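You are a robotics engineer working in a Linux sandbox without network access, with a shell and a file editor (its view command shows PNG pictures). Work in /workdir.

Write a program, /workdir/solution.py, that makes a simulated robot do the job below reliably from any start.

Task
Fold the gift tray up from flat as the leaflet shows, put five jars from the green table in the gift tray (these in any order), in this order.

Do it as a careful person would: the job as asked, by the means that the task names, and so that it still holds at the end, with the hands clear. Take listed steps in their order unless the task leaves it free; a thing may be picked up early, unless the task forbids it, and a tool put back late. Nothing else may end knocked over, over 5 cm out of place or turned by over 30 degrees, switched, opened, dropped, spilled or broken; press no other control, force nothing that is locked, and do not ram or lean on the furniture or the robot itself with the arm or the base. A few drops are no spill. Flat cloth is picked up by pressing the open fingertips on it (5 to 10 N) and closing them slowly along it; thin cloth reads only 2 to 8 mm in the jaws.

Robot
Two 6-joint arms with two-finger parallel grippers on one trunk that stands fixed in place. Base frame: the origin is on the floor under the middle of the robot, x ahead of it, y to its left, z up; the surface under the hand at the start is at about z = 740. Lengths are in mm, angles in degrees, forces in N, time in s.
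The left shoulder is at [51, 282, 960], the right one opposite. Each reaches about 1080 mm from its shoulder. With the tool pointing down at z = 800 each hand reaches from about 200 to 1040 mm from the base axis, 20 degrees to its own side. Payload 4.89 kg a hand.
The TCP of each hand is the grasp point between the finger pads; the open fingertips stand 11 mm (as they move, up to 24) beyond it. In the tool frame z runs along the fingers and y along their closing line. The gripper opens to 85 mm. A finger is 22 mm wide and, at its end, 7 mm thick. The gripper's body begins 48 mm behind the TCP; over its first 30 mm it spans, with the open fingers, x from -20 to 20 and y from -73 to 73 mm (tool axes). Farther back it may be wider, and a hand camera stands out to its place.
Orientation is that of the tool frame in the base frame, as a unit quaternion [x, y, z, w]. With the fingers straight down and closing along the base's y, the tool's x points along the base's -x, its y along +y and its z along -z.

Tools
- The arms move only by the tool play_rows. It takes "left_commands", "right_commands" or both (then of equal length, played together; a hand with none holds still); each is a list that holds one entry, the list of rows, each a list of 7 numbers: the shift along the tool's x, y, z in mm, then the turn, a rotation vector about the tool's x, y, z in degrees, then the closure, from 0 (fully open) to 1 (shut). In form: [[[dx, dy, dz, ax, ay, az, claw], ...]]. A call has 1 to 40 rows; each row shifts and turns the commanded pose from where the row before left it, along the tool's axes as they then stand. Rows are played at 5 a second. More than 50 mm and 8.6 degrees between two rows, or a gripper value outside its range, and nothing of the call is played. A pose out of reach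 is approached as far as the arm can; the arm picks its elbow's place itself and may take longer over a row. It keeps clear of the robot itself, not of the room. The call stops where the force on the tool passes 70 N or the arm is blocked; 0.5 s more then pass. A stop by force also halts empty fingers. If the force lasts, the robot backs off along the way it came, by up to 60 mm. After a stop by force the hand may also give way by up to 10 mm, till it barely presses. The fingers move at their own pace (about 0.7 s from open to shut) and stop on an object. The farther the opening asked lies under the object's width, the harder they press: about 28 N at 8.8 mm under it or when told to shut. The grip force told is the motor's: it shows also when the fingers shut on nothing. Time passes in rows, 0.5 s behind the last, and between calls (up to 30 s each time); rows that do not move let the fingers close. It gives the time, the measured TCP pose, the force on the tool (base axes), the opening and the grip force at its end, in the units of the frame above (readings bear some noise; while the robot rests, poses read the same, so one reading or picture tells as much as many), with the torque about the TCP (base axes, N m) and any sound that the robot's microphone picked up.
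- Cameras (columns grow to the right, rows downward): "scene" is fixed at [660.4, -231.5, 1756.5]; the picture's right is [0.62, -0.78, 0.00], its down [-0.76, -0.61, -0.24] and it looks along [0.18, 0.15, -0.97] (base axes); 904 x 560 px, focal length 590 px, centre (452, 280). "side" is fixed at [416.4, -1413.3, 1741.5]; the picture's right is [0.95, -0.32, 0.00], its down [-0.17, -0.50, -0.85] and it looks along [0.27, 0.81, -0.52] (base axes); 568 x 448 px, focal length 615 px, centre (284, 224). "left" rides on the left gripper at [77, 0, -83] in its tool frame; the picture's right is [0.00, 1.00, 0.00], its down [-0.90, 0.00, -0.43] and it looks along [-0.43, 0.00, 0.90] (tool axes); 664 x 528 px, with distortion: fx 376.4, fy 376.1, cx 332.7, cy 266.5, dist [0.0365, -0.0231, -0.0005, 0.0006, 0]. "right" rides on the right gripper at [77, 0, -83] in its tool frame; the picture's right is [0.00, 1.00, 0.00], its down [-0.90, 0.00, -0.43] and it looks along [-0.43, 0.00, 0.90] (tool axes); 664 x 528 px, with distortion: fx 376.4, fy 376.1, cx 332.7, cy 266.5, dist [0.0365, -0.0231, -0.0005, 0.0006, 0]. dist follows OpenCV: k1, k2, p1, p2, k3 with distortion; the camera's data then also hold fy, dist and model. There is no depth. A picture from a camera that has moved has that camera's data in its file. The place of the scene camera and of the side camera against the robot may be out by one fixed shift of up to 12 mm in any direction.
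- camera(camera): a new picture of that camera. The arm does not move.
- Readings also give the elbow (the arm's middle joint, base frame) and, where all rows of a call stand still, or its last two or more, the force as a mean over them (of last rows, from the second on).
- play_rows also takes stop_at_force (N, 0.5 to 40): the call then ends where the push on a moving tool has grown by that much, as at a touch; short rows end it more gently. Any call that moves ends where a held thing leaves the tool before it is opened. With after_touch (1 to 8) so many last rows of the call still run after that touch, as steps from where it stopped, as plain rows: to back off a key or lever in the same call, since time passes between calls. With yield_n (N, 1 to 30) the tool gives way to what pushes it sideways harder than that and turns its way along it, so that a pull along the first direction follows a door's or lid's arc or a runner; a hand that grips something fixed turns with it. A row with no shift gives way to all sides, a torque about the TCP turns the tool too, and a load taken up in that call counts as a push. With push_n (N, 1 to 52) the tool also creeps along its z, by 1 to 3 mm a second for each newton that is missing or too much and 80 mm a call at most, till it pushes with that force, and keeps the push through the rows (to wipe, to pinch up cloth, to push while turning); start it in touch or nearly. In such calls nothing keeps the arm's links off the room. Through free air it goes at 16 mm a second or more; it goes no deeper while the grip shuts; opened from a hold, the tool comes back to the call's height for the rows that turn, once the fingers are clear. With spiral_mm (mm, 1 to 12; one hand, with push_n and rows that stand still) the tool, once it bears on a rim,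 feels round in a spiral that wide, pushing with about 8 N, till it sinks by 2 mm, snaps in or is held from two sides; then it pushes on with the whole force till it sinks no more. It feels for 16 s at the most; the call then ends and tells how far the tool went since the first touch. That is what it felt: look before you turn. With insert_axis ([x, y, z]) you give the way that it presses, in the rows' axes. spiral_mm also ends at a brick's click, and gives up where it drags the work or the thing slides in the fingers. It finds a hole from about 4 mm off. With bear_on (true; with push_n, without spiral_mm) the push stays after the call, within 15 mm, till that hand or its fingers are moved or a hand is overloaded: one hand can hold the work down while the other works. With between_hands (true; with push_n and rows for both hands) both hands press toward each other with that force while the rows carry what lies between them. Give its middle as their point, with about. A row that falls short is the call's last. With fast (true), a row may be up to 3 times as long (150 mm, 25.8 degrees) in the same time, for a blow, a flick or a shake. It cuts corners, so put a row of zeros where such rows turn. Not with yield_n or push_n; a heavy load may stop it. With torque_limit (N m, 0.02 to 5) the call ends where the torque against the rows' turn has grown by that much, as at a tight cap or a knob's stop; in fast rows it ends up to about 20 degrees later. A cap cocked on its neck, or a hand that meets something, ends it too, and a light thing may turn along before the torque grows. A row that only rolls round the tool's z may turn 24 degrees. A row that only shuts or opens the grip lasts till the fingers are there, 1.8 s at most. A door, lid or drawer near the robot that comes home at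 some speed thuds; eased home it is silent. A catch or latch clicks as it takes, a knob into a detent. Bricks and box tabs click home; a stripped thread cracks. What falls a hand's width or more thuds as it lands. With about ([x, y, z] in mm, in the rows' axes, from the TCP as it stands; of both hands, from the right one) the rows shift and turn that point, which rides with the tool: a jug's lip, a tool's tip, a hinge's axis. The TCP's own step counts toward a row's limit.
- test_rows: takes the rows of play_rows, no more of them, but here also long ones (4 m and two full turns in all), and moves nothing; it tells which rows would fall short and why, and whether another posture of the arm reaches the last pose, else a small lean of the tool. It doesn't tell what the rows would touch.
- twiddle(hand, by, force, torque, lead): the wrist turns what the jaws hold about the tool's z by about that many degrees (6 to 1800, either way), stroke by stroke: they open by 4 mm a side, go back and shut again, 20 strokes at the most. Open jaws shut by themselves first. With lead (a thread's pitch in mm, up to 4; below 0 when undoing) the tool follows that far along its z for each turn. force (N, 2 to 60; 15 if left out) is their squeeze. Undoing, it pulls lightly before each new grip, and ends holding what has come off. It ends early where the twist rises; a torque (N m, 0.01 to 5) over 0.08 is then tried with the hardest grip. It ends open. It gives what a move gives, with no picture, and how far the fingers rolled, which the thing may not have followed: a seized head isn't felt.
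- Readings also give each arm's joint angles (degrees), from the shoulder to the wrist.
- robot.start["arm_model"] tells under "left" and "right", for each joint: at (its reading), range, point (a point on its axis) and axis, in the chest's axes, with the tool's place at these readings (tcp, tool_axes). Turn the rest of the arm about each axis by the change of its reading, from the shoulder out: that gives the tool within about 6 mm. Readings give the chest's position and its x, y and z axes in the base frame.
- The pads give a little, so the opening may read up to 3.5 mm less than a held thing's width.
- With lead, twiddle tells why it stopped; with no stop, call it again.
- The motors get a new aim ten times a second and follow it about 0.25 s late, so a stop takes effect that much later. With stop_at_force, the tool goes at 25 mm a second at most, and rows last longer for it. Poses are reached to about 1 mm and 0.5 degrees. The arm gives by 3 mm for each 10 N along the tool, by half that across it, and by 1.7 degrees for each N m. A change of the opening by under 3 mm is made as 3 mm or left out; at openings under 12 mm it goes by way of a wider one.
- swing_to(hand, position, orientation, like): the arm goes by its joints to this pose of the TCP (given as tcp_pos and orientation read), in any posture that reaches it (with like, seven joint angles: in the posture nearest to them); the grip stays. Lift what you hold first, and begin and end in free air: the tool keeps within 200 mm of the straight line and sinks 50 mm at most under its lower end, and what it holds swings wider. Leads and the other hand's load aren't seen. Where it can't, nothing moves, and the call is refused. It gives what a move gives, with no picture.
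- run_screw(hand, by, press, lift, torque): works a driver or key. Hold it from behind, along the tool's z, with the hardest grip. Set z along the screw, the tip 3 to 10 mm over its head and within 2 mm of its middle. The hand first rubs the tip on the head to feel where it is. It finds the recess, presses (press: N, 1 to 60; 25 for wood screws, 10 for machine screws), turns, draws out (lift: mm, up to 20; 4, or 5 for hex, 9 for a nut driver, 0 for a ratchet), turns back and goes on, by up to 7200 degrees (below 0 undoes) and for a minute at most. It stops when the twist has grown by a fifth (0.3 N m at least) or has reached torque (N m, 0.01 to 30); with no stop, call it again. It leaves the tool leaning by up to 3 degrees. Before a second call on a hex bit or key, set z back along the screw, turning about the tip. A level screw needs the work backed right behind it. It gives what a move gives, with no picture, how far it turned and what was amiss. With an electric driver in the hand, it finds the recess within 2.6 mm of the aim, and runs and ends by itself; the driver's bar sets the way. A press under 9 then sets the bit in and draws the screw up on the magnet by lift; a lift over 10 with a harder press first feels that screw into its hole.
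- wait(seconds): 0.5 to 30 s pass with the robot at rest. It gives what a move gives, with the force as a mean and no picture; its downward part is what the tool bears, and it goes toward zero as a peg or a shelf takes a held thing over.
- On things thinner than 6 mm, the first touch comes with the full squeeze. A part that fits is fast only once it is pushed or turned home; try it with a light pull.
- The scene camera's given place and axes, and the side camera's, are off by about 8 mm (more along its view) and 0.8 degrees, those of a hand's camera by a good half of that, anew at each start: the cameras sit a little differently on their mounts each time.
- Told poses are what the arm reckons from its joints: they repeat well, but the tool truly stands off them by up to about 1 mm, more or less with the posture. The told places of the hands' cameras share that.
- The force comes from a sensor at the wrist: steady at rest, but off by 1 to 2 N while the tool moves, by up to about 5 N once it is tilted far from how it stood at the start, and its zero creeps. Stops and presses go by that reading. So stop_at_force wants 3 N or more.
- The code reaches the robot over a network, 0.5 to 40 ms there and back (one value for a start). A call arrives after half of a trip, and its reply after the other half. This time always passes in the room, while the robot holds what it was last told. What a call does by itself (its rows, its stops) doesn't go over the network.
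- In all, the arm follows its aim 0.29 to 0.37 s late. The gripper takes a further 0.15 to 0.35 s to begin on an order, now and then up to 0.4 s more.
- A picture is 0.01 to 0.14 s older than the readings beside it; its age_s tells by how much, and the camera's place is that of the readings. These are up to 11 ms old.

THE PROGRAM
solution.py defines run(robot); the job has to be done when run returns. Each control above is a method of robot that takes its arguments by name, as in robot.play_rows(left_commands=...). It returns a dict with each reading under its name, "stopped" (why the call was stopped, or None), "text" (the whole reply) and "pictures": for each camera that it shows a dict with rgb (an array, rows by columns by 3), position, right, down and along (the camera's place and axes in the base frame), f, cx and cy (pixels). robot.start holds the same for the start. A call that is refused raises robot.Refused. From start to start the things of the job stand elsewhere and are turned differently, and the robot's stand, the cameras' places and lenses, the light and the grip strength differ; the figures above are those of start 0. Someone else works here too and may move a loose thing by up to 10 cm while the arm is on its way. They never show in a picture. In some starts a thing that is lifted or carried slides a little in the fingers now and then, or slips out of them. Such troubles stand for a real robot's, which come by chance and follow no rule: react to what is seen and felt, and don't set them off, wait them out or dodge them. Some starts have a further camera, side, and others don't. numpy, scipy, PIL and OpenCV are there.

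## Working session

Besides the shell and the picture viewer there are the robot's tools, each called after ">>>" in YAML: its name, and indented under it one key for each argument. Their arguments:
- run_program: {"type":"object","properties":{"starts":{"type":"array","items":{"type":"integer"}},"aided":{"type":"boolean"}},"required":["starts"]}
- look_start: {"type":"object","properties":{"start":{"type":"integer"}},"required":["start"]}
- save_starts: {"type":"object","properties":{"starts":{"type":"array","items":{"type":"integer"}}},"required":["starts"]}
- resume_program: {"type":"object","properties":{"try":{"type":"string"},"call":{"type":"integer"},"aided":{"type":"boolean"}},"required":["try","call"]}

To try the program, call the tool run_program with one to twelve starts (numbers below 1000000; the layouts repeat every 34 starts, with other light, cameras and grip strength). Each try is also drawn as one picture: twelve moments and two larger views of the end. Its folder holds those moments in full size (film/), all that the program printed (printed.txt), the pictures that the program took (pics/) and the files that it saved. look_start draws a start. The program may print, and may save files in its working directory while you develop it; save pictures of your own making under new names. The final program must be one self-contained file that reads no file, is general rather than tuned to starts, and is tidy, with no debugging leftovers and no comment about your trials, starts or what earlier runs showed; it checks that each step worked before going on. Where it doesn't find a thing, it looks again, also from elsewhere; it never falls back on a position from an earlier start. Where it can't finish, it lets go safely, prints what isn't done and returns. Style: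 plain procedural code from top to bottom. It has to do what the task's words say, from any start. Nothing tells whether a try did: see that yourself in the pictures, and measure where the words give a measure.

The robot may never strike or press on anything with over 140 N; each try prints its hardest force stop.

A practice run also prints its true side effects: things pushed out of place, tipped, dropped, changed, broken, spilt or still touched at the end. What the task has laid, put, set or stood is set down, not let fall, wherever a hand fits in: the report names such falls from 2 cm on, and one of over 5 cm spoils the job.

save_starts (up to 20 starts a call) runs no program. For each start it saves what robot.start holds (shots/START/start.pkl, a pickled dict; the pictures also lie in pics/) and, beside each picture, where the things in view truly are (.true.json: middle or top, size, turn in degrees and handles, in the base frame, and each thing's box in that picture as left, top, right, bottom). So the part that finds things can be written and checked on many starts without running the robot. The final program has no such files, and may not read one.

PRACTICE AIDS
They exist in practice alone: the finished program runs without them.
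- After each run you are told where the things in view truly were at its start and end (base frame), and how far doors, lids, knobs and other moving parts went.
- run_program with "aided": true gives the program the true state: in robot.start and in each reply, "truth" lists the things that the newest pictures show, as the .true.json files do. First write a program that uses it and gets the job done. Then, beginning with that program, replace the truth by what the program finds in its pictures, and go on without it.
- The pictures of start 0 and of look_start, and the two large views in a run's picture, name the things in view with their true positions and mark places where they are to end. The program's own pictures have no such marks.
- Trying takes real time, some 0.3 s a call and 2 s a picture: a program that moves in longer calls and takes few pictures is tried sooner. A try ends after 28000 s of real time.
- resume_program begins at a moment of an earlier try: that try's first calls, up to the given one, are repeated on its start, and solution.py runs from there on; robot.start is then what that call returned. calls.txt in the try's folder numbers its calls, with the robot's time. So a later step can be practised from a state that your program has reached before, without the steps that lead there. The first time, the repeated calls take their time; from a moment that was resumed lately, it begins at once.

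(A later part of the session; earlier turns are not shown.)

>>> resume_program:
  try: "023_start7"
  call: 209
  aided: true

```text
start 7: the program ran to its end; ended at 581 s after 28 calls; force stops 0; side effects: gift tray is still touched; gift tray right side is still touched; gift tray right inner is still touched; picture: runs/024_start7/film.png
truly, at the start (base frame, mm): gift tray middle [826.0, 88.0, 741.0], turned -96.0 degrees; jar middle [1056.0, -302.0, 769.0], turned -96.0 degrees; gift tray inside top [830.0, 88.0, 743.0], turned -96.0 degrees; jar middle [825.0, -226.0, 769.0], turned -86.0 degrees; jar middle [855.0, 341.0, 769.0], turned -111.0 degrees; jar middle [982.0, 458.0, 769.0], turned -97.0 degrees; jar middle [997.0, 251.0, 769.0], turned -121.0 degrees; gift tray left front ear middle [739.0, 247.0, 741.0], turned to 0.0 degrees (shut 90.0, open 0.0); gift tray right front ear middle [710.0, -50.0, 741.0], turned to 0.0 degrees (shut 90.0, open 0.0); gift tray left inner wall middle [846.0, 292.0, 741.0], turned to 0.0 degrees (shut 90.0, open 0.0); gift tray left wall top middle [843.0, 263.0, 741.0], turned to 0.0 degrees (shut 90.0, open 0.0); gift tray left outer wall middle [840.0, 233.0, 741.0], turned to 0.0 degrees (shut 90.0, open 0.0); gift tray right inner wall middle [806.0, -115.0, 741.0], turned to 0.0 degrees (shut 90.0, open 0.0); gift tray front wall middle [723.0, 99.0, 741.0], turned to 0.0 degrees (shut 90.0, open 0.0); gift tray right wall top middle [809.0, -86.0, 741.0], turned to 0.0 degrees (shut 90.0, open 0.0); gift tray right outer wall middle [812.0, -56.0, 741.0], turned to 0.0 degrees (shut 90.0, open 0.0)
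truly, at the end (base frame, mm): gift tray middle [659.0, 0.0, 741.0], turned 90.0 degrees; jar middle [823.0, -298.0, 769.0], turned -86.0 degrees; gift tray inside top [655.0, 0.0, 743.0], turned 90.0 degrees; jar middle [846.0, 400.0, 769.0], turned -111.0 degrees; jar middle [997.0, 251.0, 769.0], turned -121.0 degrees; jar middle [982.0, 458.0, 769.0], turned -97.0 degrees; jar middle [1056.0, -302.0, 769.0], turned -96.0 degrees; gift tray right inner wall middle [660.0, 112.0, 770.0], turned to 108.3 degrees (shut 90.0, open 0.0); gift tray right outer wall middle [660.0, 118.0, 768.0], turned to 89.9 degrees (shut 90.0, open 0.0); gift tray right wall top middle [660.0, 115.0, 796.0], turned to 71.8 degrees (shut 90.0, open 0.0); gift tray right front ear middle [704.0, 114.0, 769.0], turned to 89.7 degrees (shut 90.0, open 0.0); gift tray right back ear middle [617.0, 115.0, 769.0], turned to 89.7 degrees (shut 90.0, open 0.0); gift tray left front ear middle [702.0, -120.0, 769.0], turned to 82.5 degrees (shut 90.0, open 0.0); gift tray left back ear middle [614.0, -119.0, 769.0], turned to 82.6 degrees (shut 90.0, open 0.0); gift tray left outer wall middle [658.0, -139.0, 759.0], turned to 39.6 degrees (shut 90.0, open 0.0); gift tray front wall middle [737.0, -1.0, 768.0], turned to 86.4 degrees (shut 90.0, open 0.0)
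truly, parts that move: gift tray left front ear turns from 90 (shut) to 0 (open) degrees: 0 at the start, -27.9 to 149.6 on the way, 82.5 at the end; gift tray right front ear turns from 90 (shut) to 0 (open) degrees: 0 at the start, -27.9 to 154.7 on the way, 89.7 at the end; gift tray left inner wall turns from 90 (shut) to 0 (open) degrees: 0 at the start, 0 to 1.4 on the way, 1.4 at the end; gift tray left wall top turns from 90 (shut) to 0 (open) degrees: 0 at the start, 0 to 2.6 on the way, 1.4 at the end; gift tray left outer wall turns from 90 (shut) to 0 (open) degrees: 0 at the start, -0.1 to 88.8 on the way, 39.6 at the end; gift tray right inner wall turns from 90 (shut) to 0 (open) degrees: 0 at the start, 0 to 108.3 on the way, 108.3 at the end; gift tray front wall turns from 90 (shut) to 0 (open) degrees: 0 at the start, 0 to 147.1 on the way, 86.4 at the end; gift tray right wall top turns from 90 (shut) to 0 (open) degrees: 0 at the start, 0 to 99 on the way, 71.8 at the end
```

```bash
cd /workdir && cut -c1-220 runs/024_start7/log.txt; grep -h "lock_end" runs/023_start*/log.txt | cut -c1-40 | tr '\n' ' '
```

```text
True [-2.3 -0.4 24.8]
(235, 55, 54) [-0.2 -0.6  0. ] 54.2 [-2.7 -0.5 24.9] [659.0, 1.0, 741.0] 90.0 bw=79.9 fw=75.8 lbe=81.7 lfe=78.2 liw=1.4 low=42.9 lwt=1.4 rbe=81.6 rfe=81.0 riw=1.4 rwt=1.4
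(200, 60, 54) [-0.4 -0.2 -0.1] 54.2 [-2.2 -0.3 24.6] [659.0, 1.0, 741.0] 90.0 bw=79.9 fw=75.8 lbe=81.7 lfe=78.2 liw=1.4 low=42.8 lwt=1.4 rbe=81.6 rfe=81.0 riw=1.4 row=53.2 rwt=1.4
(170, 75, 54) [-1.   0.1 -0.4] 53.9 [-1.9 -0.5 24.6] [659.0, 1.0, 741.0] 90.0 bw=79.6 fw=75.8 lbe=81.7 lfe=78.2 liw=1.4 low=42.8 lwt=1.4 rbe=81.6 rfe=81.0 riw=2.0 row=70.2 rwt=2.4
(140, 88, 54) [-0.5  0.1 -0.4] 53.9 [-2.  -0.4 24.8] [659.0, 1.0, 741.0] 90.0 bw=79.6 fw=75.8 lbe=81.7 lfe=78.2 liw=1.4 low=42.8 lwt=1.4 rbe=88.5 rfe=88.1 riw=3.1 row=84.9 rwt=3.7
(112, 90, 54) [0.3 1.8 0.2] 53.9 [-2.1 -0.3 24.7] [659.0, 1.0, 741.0] 90.0 bw=79.6 fw=75.8 lbe=81.7 lfe=78.2 liw=1.4 low=42.8 lwt=1.4 rbe=106.7 rfe=102.1 riw=9.6 row=93.1 rwt=11.4
(92, 84, 54) [0.  2.2 0.5] 55.2 [-2.1 -0.4 24.9] [659.0, 1.0, 741.0] 90.0 bw=79.6 fw=75.8 lbe=81.7 lfe=78.2 liw=1.4 low=42.8 lwt=1.4 rbe=119.4 rfe=108.0 riw=12.7 row=94.4 rwt=22.3
(78, 70, 54) [0.1 1.6 2. ] 55.5 [-1.9 -0.2 24.8] [659.0, 1.0, 741.0] 90.0 bw=79.6 fw=75.8 lbe=81.7 lfe=78.2 liw=1.4 low=42.8 lwt=1.4 rbe=119.3 rfe=107.9 riw=13.0 row=94.3 rwt=44.8
(73, 56, 54) [ 0.1 -1.   3.9] 56.7 [-2.  -0.6 24.7] [659.0, 1.0, 741.0] 90.0 bw=79.6 fw=78.3 lbe=81.7 lfe=78.2 liw=1.4 low=42.8 lwt=1.4 rbe=105.8 rfe=107.4 riw=13.0 row=93.0 rwt=61.6
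(74, 42, 50) [-1.6 -2.   7.6] 53.6 [-2.  -0.1 24.2] [659.0, 1.0, 741.0] 90.0 bw=79.6 fw=84.2 lbe=81.7 lfe=80.1 liw=1.4 low=40.5 lwt=1.4 rbe=101.5 rfe=103.6 riw=14.0 row=91.3 rwt=79.0
(80, 30, 43) [-0.3  1.4  7.9] 46.8 [-1.9 -0.4 24.3] [659.0, 1.0, 741.0] 90.0 bw=79.6 fw=86.9 lbe=83.0 lfe=83.0 liw=1.4 low=39.6 lwt=1.4 rbe=92.3 rfe=92.2 riw=21.4 row=90.5 rwt=99.0
(88, 20, 34) [0.1 2.5 5.4] 34.4 [-2.2 -0.4 24.6] [659.0, 1.0, 741.0] 90.0 bw=79.6 fw=86.9 lbe=83.0 lfe=83.0 liw=1.4 low=39.6 lwt=1.4 rbe=90.9 rfe=90.9 riw=43.9 row=90.5 rwt=98.2
(88, 12, 34) [ 0.9 -2.1  2.2] 34.4 [-2.7 -2.2 29. ] [659.0, -1.0, 741.0] 90.0 bw=79.6 fw=86.8 lbe=83.0 lfe=83.0 liw=1.4 low=39.6 lwt=1.4 rbe=89.8 rfe=89.8 riw=50.3 row=90.2 rwt=98.7
(92, 8, 30) [-1.  -2.5  2.3] 30.7 [-2.2 -1.9 28.7] [659.0, -1.0, 741.0] 90.0 bw=79.6 fw=86.8 lbe=83.0 lfe=83.0 liw=1.4 low=39.6 lwt=1.4 rbe=89.8 rfe=89.8 riw=56.6 row=90.2 rwt=99.0
(96, 7, 26) [-0.6 -6.   3.4] 26.7 [-2.5 -1.9 28.5] [659.0, -1.0, 741.0] 90.0 bw=79.6 fw=86.8 lbe=83.0 lfe=83.0 liw=1.4 low=39.6 lwt=1.4 rbe=89.6 rfe=89.6 riw=60.4 row=89.4 rwt=98.2
(100, 7, 21) [-1.  -7.2  3.8] 25.1 [-2.4 -2.  28.5] [659.0, 0.0, 741.0] 90.0 bw=79.6 fw=86.8 lbe=82.9 lfe=82.9 liw=1.4 low=39.6 lwt=1.4 rbe=89.5 rfe=89.5 riw=65.0 row=88.8 rwt=95.4
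(104, 7, 17) [ 0.3 -9.7  3.7] 21.7 [-2.2 -1.7 28.8] [659.0, 0.0, 741.0] 90.0 bw=79.6 fw=86.6 lbe=82.8 lfe=82.8 liw=1.4 low=39.6 lwt=1.4 rbe=89.5 rfe=89.5 riw=80.0 row=88.7 rwt=85.1
(108, 7, 13) [-0.4 -8.   3.4] 16.7 [-2.1 -1.6 28.6] [659.0, 0.0, 741.0] 90.0 bw=79.6 fw=86.6 lbe=82.8 lfe=82.7 liw=1.4 low=39.6 lwt=1.4 rbe=89.6 rfe=89.6 riw=96.0 row=89.0 rwt=74.9
(115, 7, 0) [ 0.6 -0.3  6. ] 9.3 [-2.1 -1.5 29. ] [659.0, 0.0, 741.0] 90.0 bw=79.6 fw=86.4 lbe=82.6 lfe=82.5 liw=1.4 low=39.6 lwt=1.4 rbe=89.7 rfe=89.7 riw=108.3 row=89.9 rwt=71.8
[206-232 612s] lock_end bw=87 fw=87 lbe= [232-260 684s] lock_end bw=89 fw=89 lbe= [187-213 580s] lock_end bw=87 fw=87 lbe= [213-239 648s] lock_end bw=89 fw=89 lbe= [199-223 596s] lock_end bw=87 fw=87 lbe= [223-251 667s] lock_end bw=89 fw=89 lbe= [193-217 563s] lock_end bw=87 fw=87 lbe= [217-244 625s] lock_end bw=89 fw=89 lbe= [172-196 524s] lock_end bw=87 fw=87 lbe= [196-222 588s] lock_end bw=89 fw=89 lbe= [173-197 526s] lock_end bw=87 fw=87 lbe= [197-223 587s] lock_end bw=89 fw=89 lbe= [205-229 597s] lock_end bw=87 fw=87 lbe= [229-255 660s] lock_end bw=89 fw=89 lbe= 
```

```bash
cd /workdir && cat dev/main.py
```

```text
"""Fold the gift tray up from its flat blank, then stand the five jars in it.

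Card that lies flat offers no hold.  So each wall is brought over the table's edge and
raised from below while the other hand presses the base down.

Lengths are in mm and angles in degrees; z is the height over the table.  On the tray,
a runs across it, away from the robot, and b runs along it, to the left.
A pose is (position of the TCP, axes of the tool, opening of the gripper).
"""
import itertools
import re
from types import SimpleNamespace

import cv2
import numpy as np
from scipy.optimize import minimize
from scipy.spatial.transform import Rotation

X, Y, Z = np.eye(3)
LEFT, RIGHT = 1, -1
NEAR, FAR = -1, 1
HANDS = {LEFT: "left", RIGHT: "right"}
TRIES = 3

# The robot
TABLE_HEIGHT = 740          # first guess; it is corrected by touch
OPEN, SHUT = 85, 0
CAMERA = (77, 0, -83)       # in the tool's axes
SHOULDERS = {hand: np.array([60, 420 * hand, 220]) for hand in HANDS}
CLEAR = 150                 # height at which a hand travels
TOUCH = 5                   # N

# The blank: its thickness, its creases and the outlines of its panels
CARD = 3
WALL_CREASE, EAR_CREASE, END_CREASE = 76.5, 114.8, 118.3
WALL_HEIGHT = 53.5
EAR = ((2.5, 0), (51.5, 0), (48, 46), (35.5, 71.5), (2.5, 71.5))
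OUTER_WALL = ((0, -78), (0, 78), (53, 78), (53, -78))
INNER_WALL = ((53, -74.5), (53, 74.5), (110.5, 71), (110.5, -71))

# Angles at which its creases rest; only FLAT and SQUARE are exact
FLAT, SQUARE = 0, 90
WALL_UP, EAR_OUT, END_UP = 80, -12, 45

# How far the tray's middle lies behind the table's edge
OVER_EDGE, ON_TABLE = 45, 125

# The jars, and their places (a, b) in the tray in the order of filling
JARS = 5
JAR_RADIUS, JAR_HEIGHT = 22, 58
JAR_PROFILE = ((22, 2), (22, 42), (20, 46), (20, 58))
PLACES = ((36, 63), (36, -63), (0, 0), (-36, 63), (-36, -63))


class Trouble(Exception):
    """The job cannot be carried on."""


# ---------------------------------------------------------------- geometry

def turn(axis, angle):
    return Rotation.from_rotvec(axis * np.radians(angle)).as_matrix()


def tool(heading=0, lean=0, roll=0, spin=0):
    """Tool axes: fingers down, tipped ahead by lean and to the left by roll, camera behind."""
    return turn(Z, heading) @ turn(X, roll) @ turn(Y, -lean) @ turn(Z, spin) @ turn(Y, 180)


def heading_of(axes):
    """The heading of a tool that points about down, by its closing line."""
    return np.degrees(np.arctan2(-axes[0, 1], axes[1, 1]))


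def tip_length(opening):
    """How far the fingertips stand beyond the TCP; they swing on links of 57 mm."""
    return np.sqrt(57 ** 2 - (opening / 2 - 5.5) ** 2) - 32.6


def tips(point, axes, opening=SHUT, toward=(0, 0, 0)):
    """The pose that puts the fingertips at point: their middle, or their foremost corner."""
    x, y, _ = np.clip(4 * axes.T @ toward, -1, 1)
    return point - axes @ (11 * x, (opening / 2 + 7) * y, tip_length(opening)), axes, opening


def shifted(pose, by=0, opening=None):
    return pose[0] + by, pose[1], pose[2] if opening is None else opening


def raised(pose, height=CLEAR):
    return shifted(pose, Z * max(0, height - pose[0][2]))


def middle(thing):
    return np.array([thing["x"], thing["y"], thing["z"]]) if isinstance(thing, dict) else thing


def distance(thing, other):
    return np.linalg.norm((middle(thing) - middle(other))[..., :2], axis=-1)


def on_tray(tray, a, b, z=0):
    return middle(tray) + turn(Z, tray["yaw"]) @ (a, b, z)


def placed(tray, pose):
    """A pose given on the tray, in the robot's axes."""
    return on_tray(tray, *pose[0]), turn(Z, tray["yaw"]) @ pose[1], pose[2]


def in_reach(hand, pose):
    """The pose, drawn toward the shoulder by as much as it lies out of the arm's reach."""
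    x, y, z = pose[0] - 242 * pose[1] @ Z - SHOULDERS[hand]
    reach = np.sqrt(805 ** 2 - z ** 2) + 100
    return shifted(pose, np.array([x, y, 0]) * min(reach / np.hypot(x, y) - 1, 0))


def arm_to(hand, thing):
    """The heading from a shoulder to a thing on the table, and the lean that the tool needs to reach it."""
    x, y, _ = middle(thing) - SHOULDERS[hand]
    return np.degrees(np.arctan2(y, x)), np.clip((np.hypot(x, y) - 860) / 5, 0, 42)


def between(tray, goal):
    """The tray's places on its straight way to goal."""
    span = max(distance(goal, tray) / 10, abs(goal["yaw"] - tray["yaw"]) / 3)
    return [{**tray, **{key: tray[key] + part * (goal[key] - tray[key]) for key in ("x", "y", "yaw")}}
            for part in np.linspace(0, 1, int(span) + 2)]


def tray_shapes(tray):
    """The corners of each panel, with the creases at the angles that tray holds."""
    shapes = [[(a * WALL_CREASE, b * END_CREASE, 0) for a in (-1, 1) for b in (-1, 1)]]
    for side in (NEAR, FAR):
        wall = turn(Y, -side * tray["wall", side])
        up, inward = wall @ X * side, wall @ Z
        feet = {end: side * WALL_CREASE * X + end * EAR_CREASE * Y for end in HANDS}
        shapes.append([foot + height * up for foot in feet.values() for height in (0, WALL_HEIGHT)])
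        for end, foot in feet.items():
            angle = np.radians(tray["ear", side, end])
            along = end * np.cos(angle) * Y + np.sin(angle) * inward
            shapes.append([foot + height * up + length * along for height, length in EAR])
    for end in HANDS:
        up = turn(X, end * tray["end", end]) @ Y * end
        for panel in (OUTER_WALL,) if tray["end", end] == SQUARE else (OUTER_WALL, INNER_WALL):
            shapes.append([end * END_CREASE * Y + height * up + a * X for height, a in panel])
    axes = turn(Z, tray["yaw"])
    return [np.array(shape) @ axes.T + middle(tray) + CARD * Z for shape in shapes]


def lying(jar):
    """Only a jar on its side has a yaw: the way that its lid points."""
    return "yaw" in jar


def jar_shapes(jar):
    """The outlines of a jar's lid and of the whole jar."""
    around = np.radians(np.arange(0, 360, 15))
    ring = np.column_stack([np.cos(around), np.sin(around), 0 * around])
    points = np.vstack([radius * ring + height * Z for radius, height in JAR_PROFILE])
    if lying(jar):
        points = (points - JAR_HEIGHT / 2 * Z) @ (turn(Z, jar["yaw"]) @ turn(Y, 90)).T + JAR_RADIUS * Z
    return points[-2 * len(ring):] + middle(jar), points + middle(jar)


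def finger_shapes(pose):
    position, axes, opening = pose
    inner, tip = opening / 2, tip_length(opening)
    sections = ((14, inner - 3, inner + 11, tip + 3), (16, inner - 3, inner + 20, tip - 36),
                (23, inner - 12, 76, -50), (23, 0, 76, -62))
    return [np.array([(side * x, finger * y, z) for x, y0, y1, z in pair
                      for side in (-1, 1) for y in (y0, y1)]) @ axes.T + position
            for finger in (-1, 1) for pair in zip(sections, sections[1:])]


# ---------------------------------------------------------------- moving

def measured(w, hand):
    name = HANDS[hand]
    return (np.array(w.reply[name + "_tcp_pos"]) - w.table * Z,
            Rotation.from_quat(w.reply[name + "_orientation"]).as_matrix(),
            w.reply[name + "_gripper_width"])


def force(w, hand):
    return np.array(w.reply[HANDS[hand] + "_wrist_force"])


def catch_up(w):
    """After a stop, the next rows start from where the hands stand."""
    for hand in HANDS:
        w.aim[hand] = shifted(measured(w, hand), opening=w.aim[hand][2])


def subdivided(pose, way, step):
    poses = []
    for end in way:
        shift, spin = end[0] - pose[0], Rotation.from_matrix(pose[1].T @ end[1]).as_rotvec()
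        count = int(max(np.linalg.norm(shift) / step, np.degrees(np.linalg.norm(spin)) / 8)) + 1
        poses += [(pose[0] + part * shift, pose[1] @ Rotation.from_rotvec(part * spin).as_matrix(), end[2])
                  for part in np.arange(1, count + 1) / count]
        pose = end
    return poses


def rows(pose, poses):
    return [[float(value) for value in (*(axes.T @ (end[0] - position)),
                                        *Rotation.from_matrix(axes.T @ end[1]).as_rotvec(degrees=True),
                                        np.clip(1 - end[2] / OPEN, 0, 1))]
            for (position, axes, _), end in zip([pose] + poses, poses)]


def move(w, ways, step=40, rest=0, **options):
    """Take hands through their poses; a hand without any keeps to its goal, and so to its press.

    Returns False where a touch that was asked for, or the loss of a jar, ended the move.
    """
    w.goal.update({hand: way[-1] for hand, way in ways.items()})
    paths = {hand: subdivided(w.aim[hand], ways.get(hand, [w.goal[hand]]), step) for hand in HANDS}
    count = max(len(path) for path in paths.values()) + rest
    paths = {hand: path + path[-1:] * (count - len(path)) for hand, path in paths.items()}
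    for first in range(0, count, 40):
        part = {hand: path[first:first + 40] for hand, path in paths.items()}
        w.reply = w.robot.play_rows(left_commands=[rows(w.aim[LEFT], part[LEFT])],
                                    right_commands=[rows(w.aim[RIGHT], part[RIGHT])], **options)
        w.heard += str(w.reply.get("heard", ""))
        stopped = w.reply["stopped"]
        if not stopped:
            w.aim = {hand: poses[-1] for hand, poses in part.items()}
            continue
        row = re.search(r"row (\d+)", stopped)
        reached = min(first + (int(row.group(1)) if row else 1), count) - 1
        w.aim = {hand: path[reached] for hand, path in paths.items()}
        catch_up(w)
        if "left the tool" in stopped and not w.carrier:
            # card that slides off the fingers is no reason to stop
            return move(w, {hand: paths[hand][reached:] for hand in ways}, step, **options)
        w.goal.update({hand: w.aim[hand] for hand in ways})
        if "left the tool" in stopped or "stop_at_force" in options:
            return False
        raise Trouble("a hand was stopped: " + stopped)
    return True


def travel(w, ends):
    """Move hands to their poses by way of a clear height."""
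    for _ in range(TRIES):
        move(w, {hand: [raised(w.goal[hand]), raised(end), end] for hand, end in ends.items()}, rest=2)
        astray = [hand for hand, end in ends.items() if np.linalg.norm(measured(w, hand)[0] - end[0]) > 5]
        if not astray:
            return
        w.aim.update({hand: shifted(measured(w, hand), opening=ends[hand][2]) for hand in astray})
    raise Trouble("a hand cannot reach its place")


def feel(w, ends):
    """Move hands slowly to their poses; True if they touched something on the way."""
    return not move(w, {hand: [end] for hand, end in ends.items()}, step=5, stop_at_force=TOUCH)


def grip(w, hand, opening):
    """Open or shut a hand where it stands; returns the opening that it comes to."""
    move(w, {hand: [shifted(w.goal[hand], opening=opening)]}, rest=3)
    return measured(w, hand)[2]


def parked(hand):
    """Out of the other hand's way, with the camera on its own half of the table."""
    return np.array([620., 340 * hand, 390]), tool(lean=20), OPEN


def park(w, *hands):
    ends = {hand: parked(hand) for hand in hands if distance(w.goal[hand][0], parked(hand)[0]) > 1}
    if ends:
        travel(w, ends)


# ---------------------------------------------------------------- seeing

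def project(view, points):
    seen = (points - view.eye) @ view.axes.T
    return seen[:, :2] / np.maximum(seen[:, 2:], 1) * view.focal + view.centre


def silhouette(view, shapes):
    mask = np.zeros(view.size, np.uint8)
    for shape in shapes:
        pixels = np.clip(project(view, shape), -9000, 9000)
        cv2.fillConvexPoly(mask, cv2.convexHull(np.round(16 * pixels).astype(np.int32)), 1, shift=4)
    return mask


def grown(mask, pixels):
    disc = cv2.getStructuringElement(cv2.MORPH_ELLIPSE, (2 * pixels + 1,) * 2)
    return cv2.dilate(mask.astype(np.uint8), disc) > 0


def ground(view, height=0):
    """For each pixel, the point at this height that it shows."""
    return view.eye + view.rays * (height - view.eye[2]) / np.minimum(view.rays[..., 2:], -1e-3)


def look(w, hand=None):
    """Take a picture with a hand's camera, or else with the scene camera, and sort its pixels."""
    name = HANDS.get(hand, "scene")
    picture = w.robot.camera(camera=name)["pictures"][name]
    view = SimpleNamespace(
        eye=np.array(picture["position"]) - w.table * Z,
        axes=np.array([picture["right"], picture["down"], picture["along"]]),
        focal=np.array([picture["f"], picture.get("fy", picture["f"])]),
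        centre=np.array([picture["cx"], picture["cy"]]),
        size=picture["rgb"].shape[:2],
        calibrated=hand in w.camera_error)
    lens = np.column_stack([np.diag([*view.focal, 1])[:, :2], [*view.centre, 1]])
    rgb = cv2.undistort(picture["rgb"], lens, np.array(picture.get("dist", np.zeros(5)), float))
    pixels = np.dstack(np.indices(view.size)[::-1])
    view.rays = np.dstack([(pixels - view.centre) / view.focal, np.ones(view.size)]) @ view.axes
    view.usable = (np.abs(pixels - view.centre) < view.centre - 8).all(axis=2)
    if hand:
        pose = measured(w, hand)
        view.eye += pose[1] @ w.camera_error.get(hand, np.zeros(3))
        view.usable &= ~grown(silhouette(view, finger_shapes(pose)), 4)
    view.spots = ground(view)
    view.usable &= distance(view.spots, view.eye) < 1000
    if w.edge:
        view.usable &= (view.spots - middle(w.edge)) @ turn(Z, w.edge["yaw"]) @ X > 8

    # Colours count as differences from the table's green, which takes out the light's tint.
    shade = np.log(cv2.GaussianBlur(rgb.astype(np.float32), (0, 0), 0.8) + 8)
    red, blue = shade[..., 0] - shade[..., 1], shade[..., 2] - shade[..., 1]
    table = view.usable & (red < 0.05) & (red + blue < -0.28)
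    if table.any():
        red, blue = red - np.median(red[table]), blue - np.median(blue[table])
    view.green = view.usable & (red < 0.12) & (red + blue < 0.3)
    view.amber = view.usable & ~view.green & (blue < -0.7)
    view.pale = view.usable & ~view.green & (blue > 0.2)
    gold = view.amber & (blue + 2 * red < -0.25)
    view.tray_like = cv2.GaussianBlur(view.usable - 2.0 * view.green - 0.6 * view.pale, (0, 0), 1.2)
    view.jar_like = cv2.GaussianBlur(1.0 * view.amber - view.green, (0, 0), 1.2)
    view.lid_like = cv2.GaussianBlur(1.5 * gold - 0.5 * view.usable, (0, 0), 1.2)
    return view


def match(view, likeness, shapes):
    mask = silhouette(view, shapes)
    return cv2.mean(likeness, mask)[0] * cv2.countNonZero(mask)


def tray_match(view, tray):
    return match(view, view.tray_like, tray_shapes(tray))


def jar_match(view, jar):
    lid, whole = jar_shapes(jar)
    return match(view, view.lid_like, [lid]) + match(view, view.jar_like, [whole])


def fitted(view, score, thing, steps):
    """The thing with the values named in steps adjusted so that its silhouette matches best."""
    def changed(by):
        return {**thing, **{key: thing[key] + step * count for (key, step), count in zip(steps.items(), by)}}

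    best = np.zeros(len(steps))
< truncated lines 365-636 >
...):
        done = stand_up(w, jar)
    else:
        done = carry_jar(w, place, w.tray["yaw"] if into_tray else None)
    let_go(w)
    return bool(done)


def room_around(thing, trays):
    """How far a thing is from the unfolded blank, and the hands at its ends, in any of these places."""
    outline = np.array([(a * side, b * end) for a, b in ((130, 115), (112, 187), (71, 232))
                        for side in (-1, 1) for end in (-1, 1)], np.float32)
    return min(-cv2.pointPolygonTest(cv2.convexHull(outline),
                                     ((middle(thing) - middle(tray)) @ turn(Z, tray["yaw"]))[:2].tolist(), True)
               for tray in trays)


def free_spot(w, jar, trays, span=0):
    """The nearest bare spot for a jar on its own side of the table, with so much room to its left and right."""
    side = LEFT if jar["y"] > 0 else RIGHT
    view = w.overview[side]
    spots = [{"x": w.edge["x"] + x, "y": side * y, "z": 0} for x in range(90, 231, 20) for y in range(200, 541, 20)]
    for spot in sorted(spots, key=lambda spot: distance(spot, jar)):
        if (room_around(spot, trays) > JAR_RADIUS + 40 + span / 2
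                and all(room_for_fingers(middle(spot), Y, span, other) > 95 for other in w.jars if other is not jar)
                and (view.green | view.amber)[silhouette(view, jar_shapes(spot)) > 0].mean() > 0.7):
            return middle(spot)
    raise Trouble("there is no room to set a jar aside")


def next_jar(w, jars):
    """The nearest jar, so that those that need a leaning hand go into the near row; awkward ones come last."""
    return min(jars, key=lambda jar: (sum(distance(jar, other) < 30 for other in w.missed), lying(jar), jar["x"]))


def clear_way(w, trays):
    """Set aside the jars that the tray would meet in these places or on its work place; tells if any did."""
    work = work_place(w, OVER_EDGE)
    trays = trays + [work_place(w, ON_TABLE)] + [{**work, "yaw": yaw} for yaw in range(0, 180, 10)]
    trays += [{**work, "y": y} for y in (-70, 70)]
    for moved in range(JARS + TRIES):
        survey(w, JARS - len(w.packed))
        in_way = [jar for jar in w.jars if room_around(jar, trays) < JAR_RADIUS + 12]
        if not in_way:
            return moved > 0
        jar = next_jar(w, in_way)
        move_jar(w, jar, free_spot(w, jar, trays))
    raise Trouble("a jar stands in the blank's way")


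def load_jars(w):
    for _ in range(JARS + 4 * TRIES):
        view, _ = see_tray(w, w.hand)
        if distance(w.tray, work_place(w, ON_TABLE)) > 40:
            bring_tray(w, ON_TABLE)
            continue
        inside = [jar for jar in jars_in(view) if in_tray(w, jar)]
        w.packed = [place for place in w.packed
                    if any(distance(jar, on_tray(w.tray, *place)) < 20 and not lying(jar) for jar in inside)]
        fallen = [jar for jar in inside
                  if lying(jar) or all(distance(jar, on_tray(w.tray, *place)) >= 20 for place in w.packed)]
        if len(w.packed) == JARS:
            return
        if len(w.jars) != JARS - len(inside):
            survey(w, JARS - len(inside))
        if fallen:
            jar = next_jar(w, fallen)
            move_jar(w, jar, free_spot(w, jar, [w.tray]))
        elif w.jars:
            place = next(place for place in PLACES if place not in w.packed)
            if move_jar(w, next_jar(w, w.jars), on_tray(w.tray, *place), into_tray=True):
                w.packed.append(place)
        else:
            raise Trouble("no further jar was found")
    raise Trouble("the jars could not all be put in")


# ---------------------------------------------------------------- moving the tray

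def work_place(w, depth):
    return {**w.tray, "x": w.edge["x"] + depth, "y": 0, "yaw": w.edge["yaw"]}


def drag(w, goal):
    """Press a fingertip of each hand on the flat ends of the blank and draw it along."""
    poses = {}
    for hand in HANDS:
        heading, lean = arm_to(hand, on_tray(w.tray, -15, 145 * hand))
        poses[hand] = tool(heading, lean + 5)

    def pressing(tray, height):
        return {hand: tips(on_tray(tray, -15, 145 * hand, height), axes, toward=-Z) for hand, axes in poses.items()}

    travel(w, pressing(w.tray, 40))
    if not feel(w, pressing(w.tray, -25)):
        raise Trouble("the table was not felt")
    w.table += np.mean([measured(w, hand)[0][2] - pose[0][2] for hand, pose in pressing(w.tray, CARD).items()])
    catch_up(w)
    way = [pressing(tray, -1) for tray in between(w.tray, goal)]
    move(w, {hand: [way[0][hand]] for hand in HANDS}, rest=2)
    move(w, {hand: [poses[hand] for poses in way] for hand in HANDS}, step=6, rest=2)
    move(w, {hand: [pose] for hand, pose in pressing(goal, 15).items()}, step=5)
    w.tray = goal
    travel(w, {hand: raised(pose) for hand, pose in pressing(goal, 15).items()})


def slide(w, goal):
    """Pinch the standing near wall and slide the tray to goal; False if no wall stands there."""
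    pose = tips((-WALL_CREASE, 0, 22), tool(spin=-90))
    park(w, LEFT)
    travel(w, {RIGHT: placed(w.tray, shifted(pose, 60 * Z, 60))})
    held = not feel(w, {RIGHT: placed(w.tray, shifted(pose, opening=60))}) and 1 < grip(w, RIGHT, SHUT) < 6
    if held:
        move(w, {RIGHT: [placed(tray, pose) for tray in between(w.tray, goal)]}, step=6, rest=2)
        w.tray = goal
    grip(w, RIGHT, 45)
    move(w, {RIGHT: [raised(w.goal[RIGHT])]}, step=20)
    return held


def bring_tray(w, depth):
    """See that the tray lies square to the table's edge, with its middle so far behind it."""
    for _ in range(2 * TRIES):
        see_tray(w)
        goal = work_place(w, depth)
        x, y, yaw = (abs(w.tray[key] - goal[key]) for key in ("x", "y", "yaw"))
        if x < 8 and y < 25 and yaw < 4:
            return
        if (y > 25 or yaw > 10 or not w.jars) and clear_way(w, between(w.tray, goal)):
            continue
        if w.tray["wall", NEAR] == FLAT:
            drag(w, goal)
        else:
            slide(w, goal)
    raise Trouble("the tray could not be brought to the table's edge")


def turn_round(w):
    """Turn the tray by its first wall, so that the other one comes to the table's edge."""
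    clear_way(w, [])
    for _ in range(TRIES):
        see_tray(w)
        goal = work_place(w, OVER_EDGE)
        if slide(w, {**goal, "yaw": goal["yaw"] + 180}):
            w.tray = goal
            set_wall(w.tray, FAR, WALL_UP, EAR_OUT)
            set_wall(w.tray, NEAR, FLAT, FLAT)
            return
        set_wall(w.tray, NEAR, FLAT, FLAT)
        raise_wall(w)
    raise Trouble("the first long wall does not stand")


# ---------------------------------------------------------------- folding

def set_wall(tray, side, wall, ears):
    tray.update({("wall", side): wall, ("ear", side, LEFT): ears, ("ear", side, RIGHT): ears})


def stroke(w, hand, poses, step, rest=0):
    move(w, {hand: [placed(w.tray, pose) for pose in poses]}, step, rest)


def hold_down(w, hand, a, b):
    """Press the base down with both fingertips of a hand; False if they did not land on it."""
    def pose(height):
        return placed(w.tray, tips((a, b * hand, height), tool(roll=-25 * hand, spin=90 * hand), 50, -Z))

    travel(w, {hand: pose(80)})
    if not feel(w, {hand: pose(-10)}) or measured(w, hand)[0][2] > pose(CARD + 6)[0][2]:
        return False
    move(w, {hand: [pose(-10)]}, step=4, rest=2)
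    return True


def let_up(w, hand):
    move(w, {hand: [shifted(w.goal[hand], 25 * Z)]}, step=6)
    move(w, {hand: [raised(w.goal[hand])]}, step=25)


def raise_wall(w):
    """Push the overhanging long wall up from below, and far enough over that it springs back upright."""
    axes = tool(lean=40)

    def push(angle):
        along, normal = turn(Y, angle) @ -X, turn(Y, angle) @ Z
        point = (-WALL_CREASE, -10, CARD / 2) + np.interp(angle, (110, 150), (44, 36)) * along - CARD / 2 * normal
        return tips(point, axes, toward=normal if angle > 50 else X)

    for _ in range(TRIES):
        bring_tray(w, OVER_EDGE)
        travel(w, {RIGHT: placed(w.tray, tips((-190, -10, 90), axes))})
        resistance = 0
        if hold_down(w, LEFT, 25, 55):
            stroke(w, RIGHT, [tips((-170, -10, -22), axes), tips((-132, -10, -24), axes)], 20, rest=2)
            unloaded = force(w, RIGHT)
            stroke(w, RIGHT, [push(angle) for angle in range(-15, 141, 5)], 8)
            for angle in (150, 160, 170):
                stroke(w, RIGHT, [push(angle)], 3, rest=3)
                resistance = np.linalg.norm(force(w, RIGHT) - unloaded)
                if resistance > 20:
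                    break
            stroke(w, RIGHT, [push(back) for back in range(angle, 55, -10)]
                   + [tips((-150, -10, 50), axes), tips((-170, -10, 110), axes)], 15)
        let_up(w, LEFT)
        park(w, LEFT)
        if resistance > 5:
            set_wall(w.tray, NEAR, WALL_UP, EAR_OUT)
            return
    raise Trouble("a long wall could not be raised")


def fold_ears(w, end):
    """Push both ears of one end in, far enough that they spring back square."""
    axes = tool(roll=-15 * end, spin=-90 * end)

    def push(side, angle):
        swing = turn(Z, side * end * angle)
        along, normal = swing @ Y * end, swing @ X * -side
        return tips((78 * side, EAR_CREASE * end, 25) + 42 * along - CARD / 2 * normal, axes, toward=normal)

    sides = [NEAR, FAR]
    for _ in range(TRIES):
        bring_tray(w, ON_TABLE)
        park(w, end)
        if hold_down(w, -end, 0, 55):
            for side in sides:
                travel(w, {end: placed(w.tray, shifted(push(side, -60), 60 * Z))})
                stroke(w, end, [push(side, angle) for angle in range(-60, 161, 10)], 10, rest=2)
                stroke(w, end, [push(side, angle) for angle in range(160, 65, -10)], 12)
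            travel(w, {end: raised(w.goal[end])})
        let_up(w, -end)
        w.tray.update({("ear", side, end): SQUARE for side in sides})
        view, found = see_tray(w)
        sides = [side for side in sides if not folded(view, found, ("ear", side, end), EAR_OUT)]
        if not sides:
            return
        w.tray.update({("ear", side, end): EAR_OUT for side in sides})
    raise Trouble("an ear could not be folded in")


def folded(view, tray, crease, before):
    """Whether the view shows this crease as tray has it, rather than as it was before."""
    return all(tray_match(view, tray) > tray_match(view, {**tray, crease: before + off}) for off in (-10, 0, 10))


def raise_end(w, end):
    """Lift an end flap by the side that overhangs the table's edge, till it stands upright."""
    axes = tool(lean=40)

    def lift(angle, a=-71):
        point = (a, END_CREASE * end, 0) + turn(X, end * angle) @ Y * end * (85 - angle / 18)
        return point - axes @ (-11, -7 * end, 10), axes, SHUT

    for _ in range(TRIES):
        bring_tray(w, OVER_EDGE)
        park(w, end)
        if hold_down(w, -end, 8, 55):
            travel(w, {end: placed(w.tray, shifted(lift(-6, -110), 60 * Z))})
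            stroke(w, end, [lift(-6, -110)], 20)
            stroke(w, end, [lift(angle) for angle in range(-6, 91, 4)], 8, rest=2)
            stroke(w, end, [lift(angle) for angle in range(90, 25, -10)] + [lift(30, -115)], 12)
            travel(w, {end: raised(w.goal[end])})
        let_up(w, -end)
        w.tray["end", end] = END_UP
        view, found = see_tray(w)
        if found["end", end] > 25:
            return
        w.tray["end", end] = FLAT
    raise Trouble("an end wall could not be raised")


def press_rim(w, end):
    """Press on top of an end wall, so that its tabs go home."""
    def pose(height, opening=SHUT):
        return placed(w.tray, tips((0, 114 * end, height), tool(), opening))

    move(w, {end: [pose(WALL_HEIGHT + 18, 30)]}, step=15)
    grip(w, end, SHUT)
    if feel(w, {end: pose(WALL_HEIGHT - 5)}):
        for depth in (10, 4, 4, 4):
            move(w, {end: [shifted(w.goal[end], -depth * Z)]}, step=2.5, rest=2)
            if "click" in w.heard:
                break
    move(w, {end: [pose(WALL_HEIGHT + 18)]}, step=6)


def lock_end(w, end):
    """Roll the inner wall over the ears with one finger, squeeze it against the other, and press it home."""
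    def poses(way):
        return [tips((0, end * (b + opening / 2), z), tool(), opening) for b, z, opening in way]

    # where the inner finger's pad is, how high, and the opening
    over = poses([(235, 55, 54), (200, 60, 54), (170, 75, 54), (140, 88, 54), (112, 90, 54), (92, 84, 54),
                  (78, 70, 54), (73, 56, 54), (74, 42, 50), (80, 30, 43), (88, 20, 34), (88, 12, 34)])
    home = poses([(92, 8, 30), (96, 7, 26), (100, 7, 21), (104, 7, 17), (108, 7, 13), (115, 7, SHUT)])
    w.heard = ""
    for _ in range(TRIES):
        bring_tray(w, OVER_EDGE)
        park(w, end)
        if hold_down(w, -end, 8, 55):
            travel(w, {end: placed(w.tray, over[0])})
            stroke(w, end, over, 6, rest=2)
            for pose in home:
                stroke(w, end, [pose], 5, rest=3)
            squeezed = measured(w, end)[2] < 13
            grip(w, end, 30)
            if squeezed:
                w.tray["end", end] = SQUARE
                press_rim(w, end)
            move(w, {end: [raised(w.goal[end])]}, step=20)
        let_up(w, -end)
        if "click" in w.heard:
            return
    raise Trouble("an end wall did not lock")


# ---------------------------------------------------------------- the job

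def begin(robot):
    w = SimpleNamespace(robot=robot, reply=robot.start, table=TABLE_HEIGHT, edge=None, camera_error={},
                        overview={}, heard="", folded=False,
                        hand=RIGHT, carrier=None, level=0, jars=[], missed=[], packed=[])
    w.aim = {hand: measured(w, hand) for hand in HANDS}
    w.goal = dict(w.aim)
    w.tray = {"x": 0, "y": 0, "z": 0, "yaw": 0, ("end", LEFT): FLAT, ("end", RIGHT): FLAT}
    for side in (NEAR, FAR):
        set_wall(w.tray, side, FLAT, FLAT)
    return w


def fold_tray(w):
    find_edge(w)
    w.tray["x"] = w.edge["x"] + 200
    bring_tray(w, OVER_EDGE)
    for hand in (LEFT, RIGHT):
        calibrate(w, hand)
    raise_wall(w)
    turn_round(w)
    raise_wall(w)
    for end in (RIGHT, LEFT):
        fold_ears(w, end)
    for end in (RIGHT, LEFT):
        raise_end(w, end)
    for end in (LEFT, RIGHT):
        lock_end(w, end)
    w.folded = True


def run(robot):
    w = begin(robot)
    try:
        fold_tray(w)
        load_jars(w)
        print("Done: the tray is folded and holds the five jars.")
    except (Trouble, robot.Refused) as trouble:
        state = "is folded" if w.folded else "is not fully folded"
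        print(f"Not done: the tray {state} and holds {len(w.packed)} of the {JARS} jars ({trouble}).")
    try:
        if w.carrier:
            lower_jar(w)
            let_go(w)
        park(w, LEFT, RIGHT)
    except (Trouble, robot.Refused) as trouble:
        print(f"The hands could not be drawn back ({trouble}).")
```

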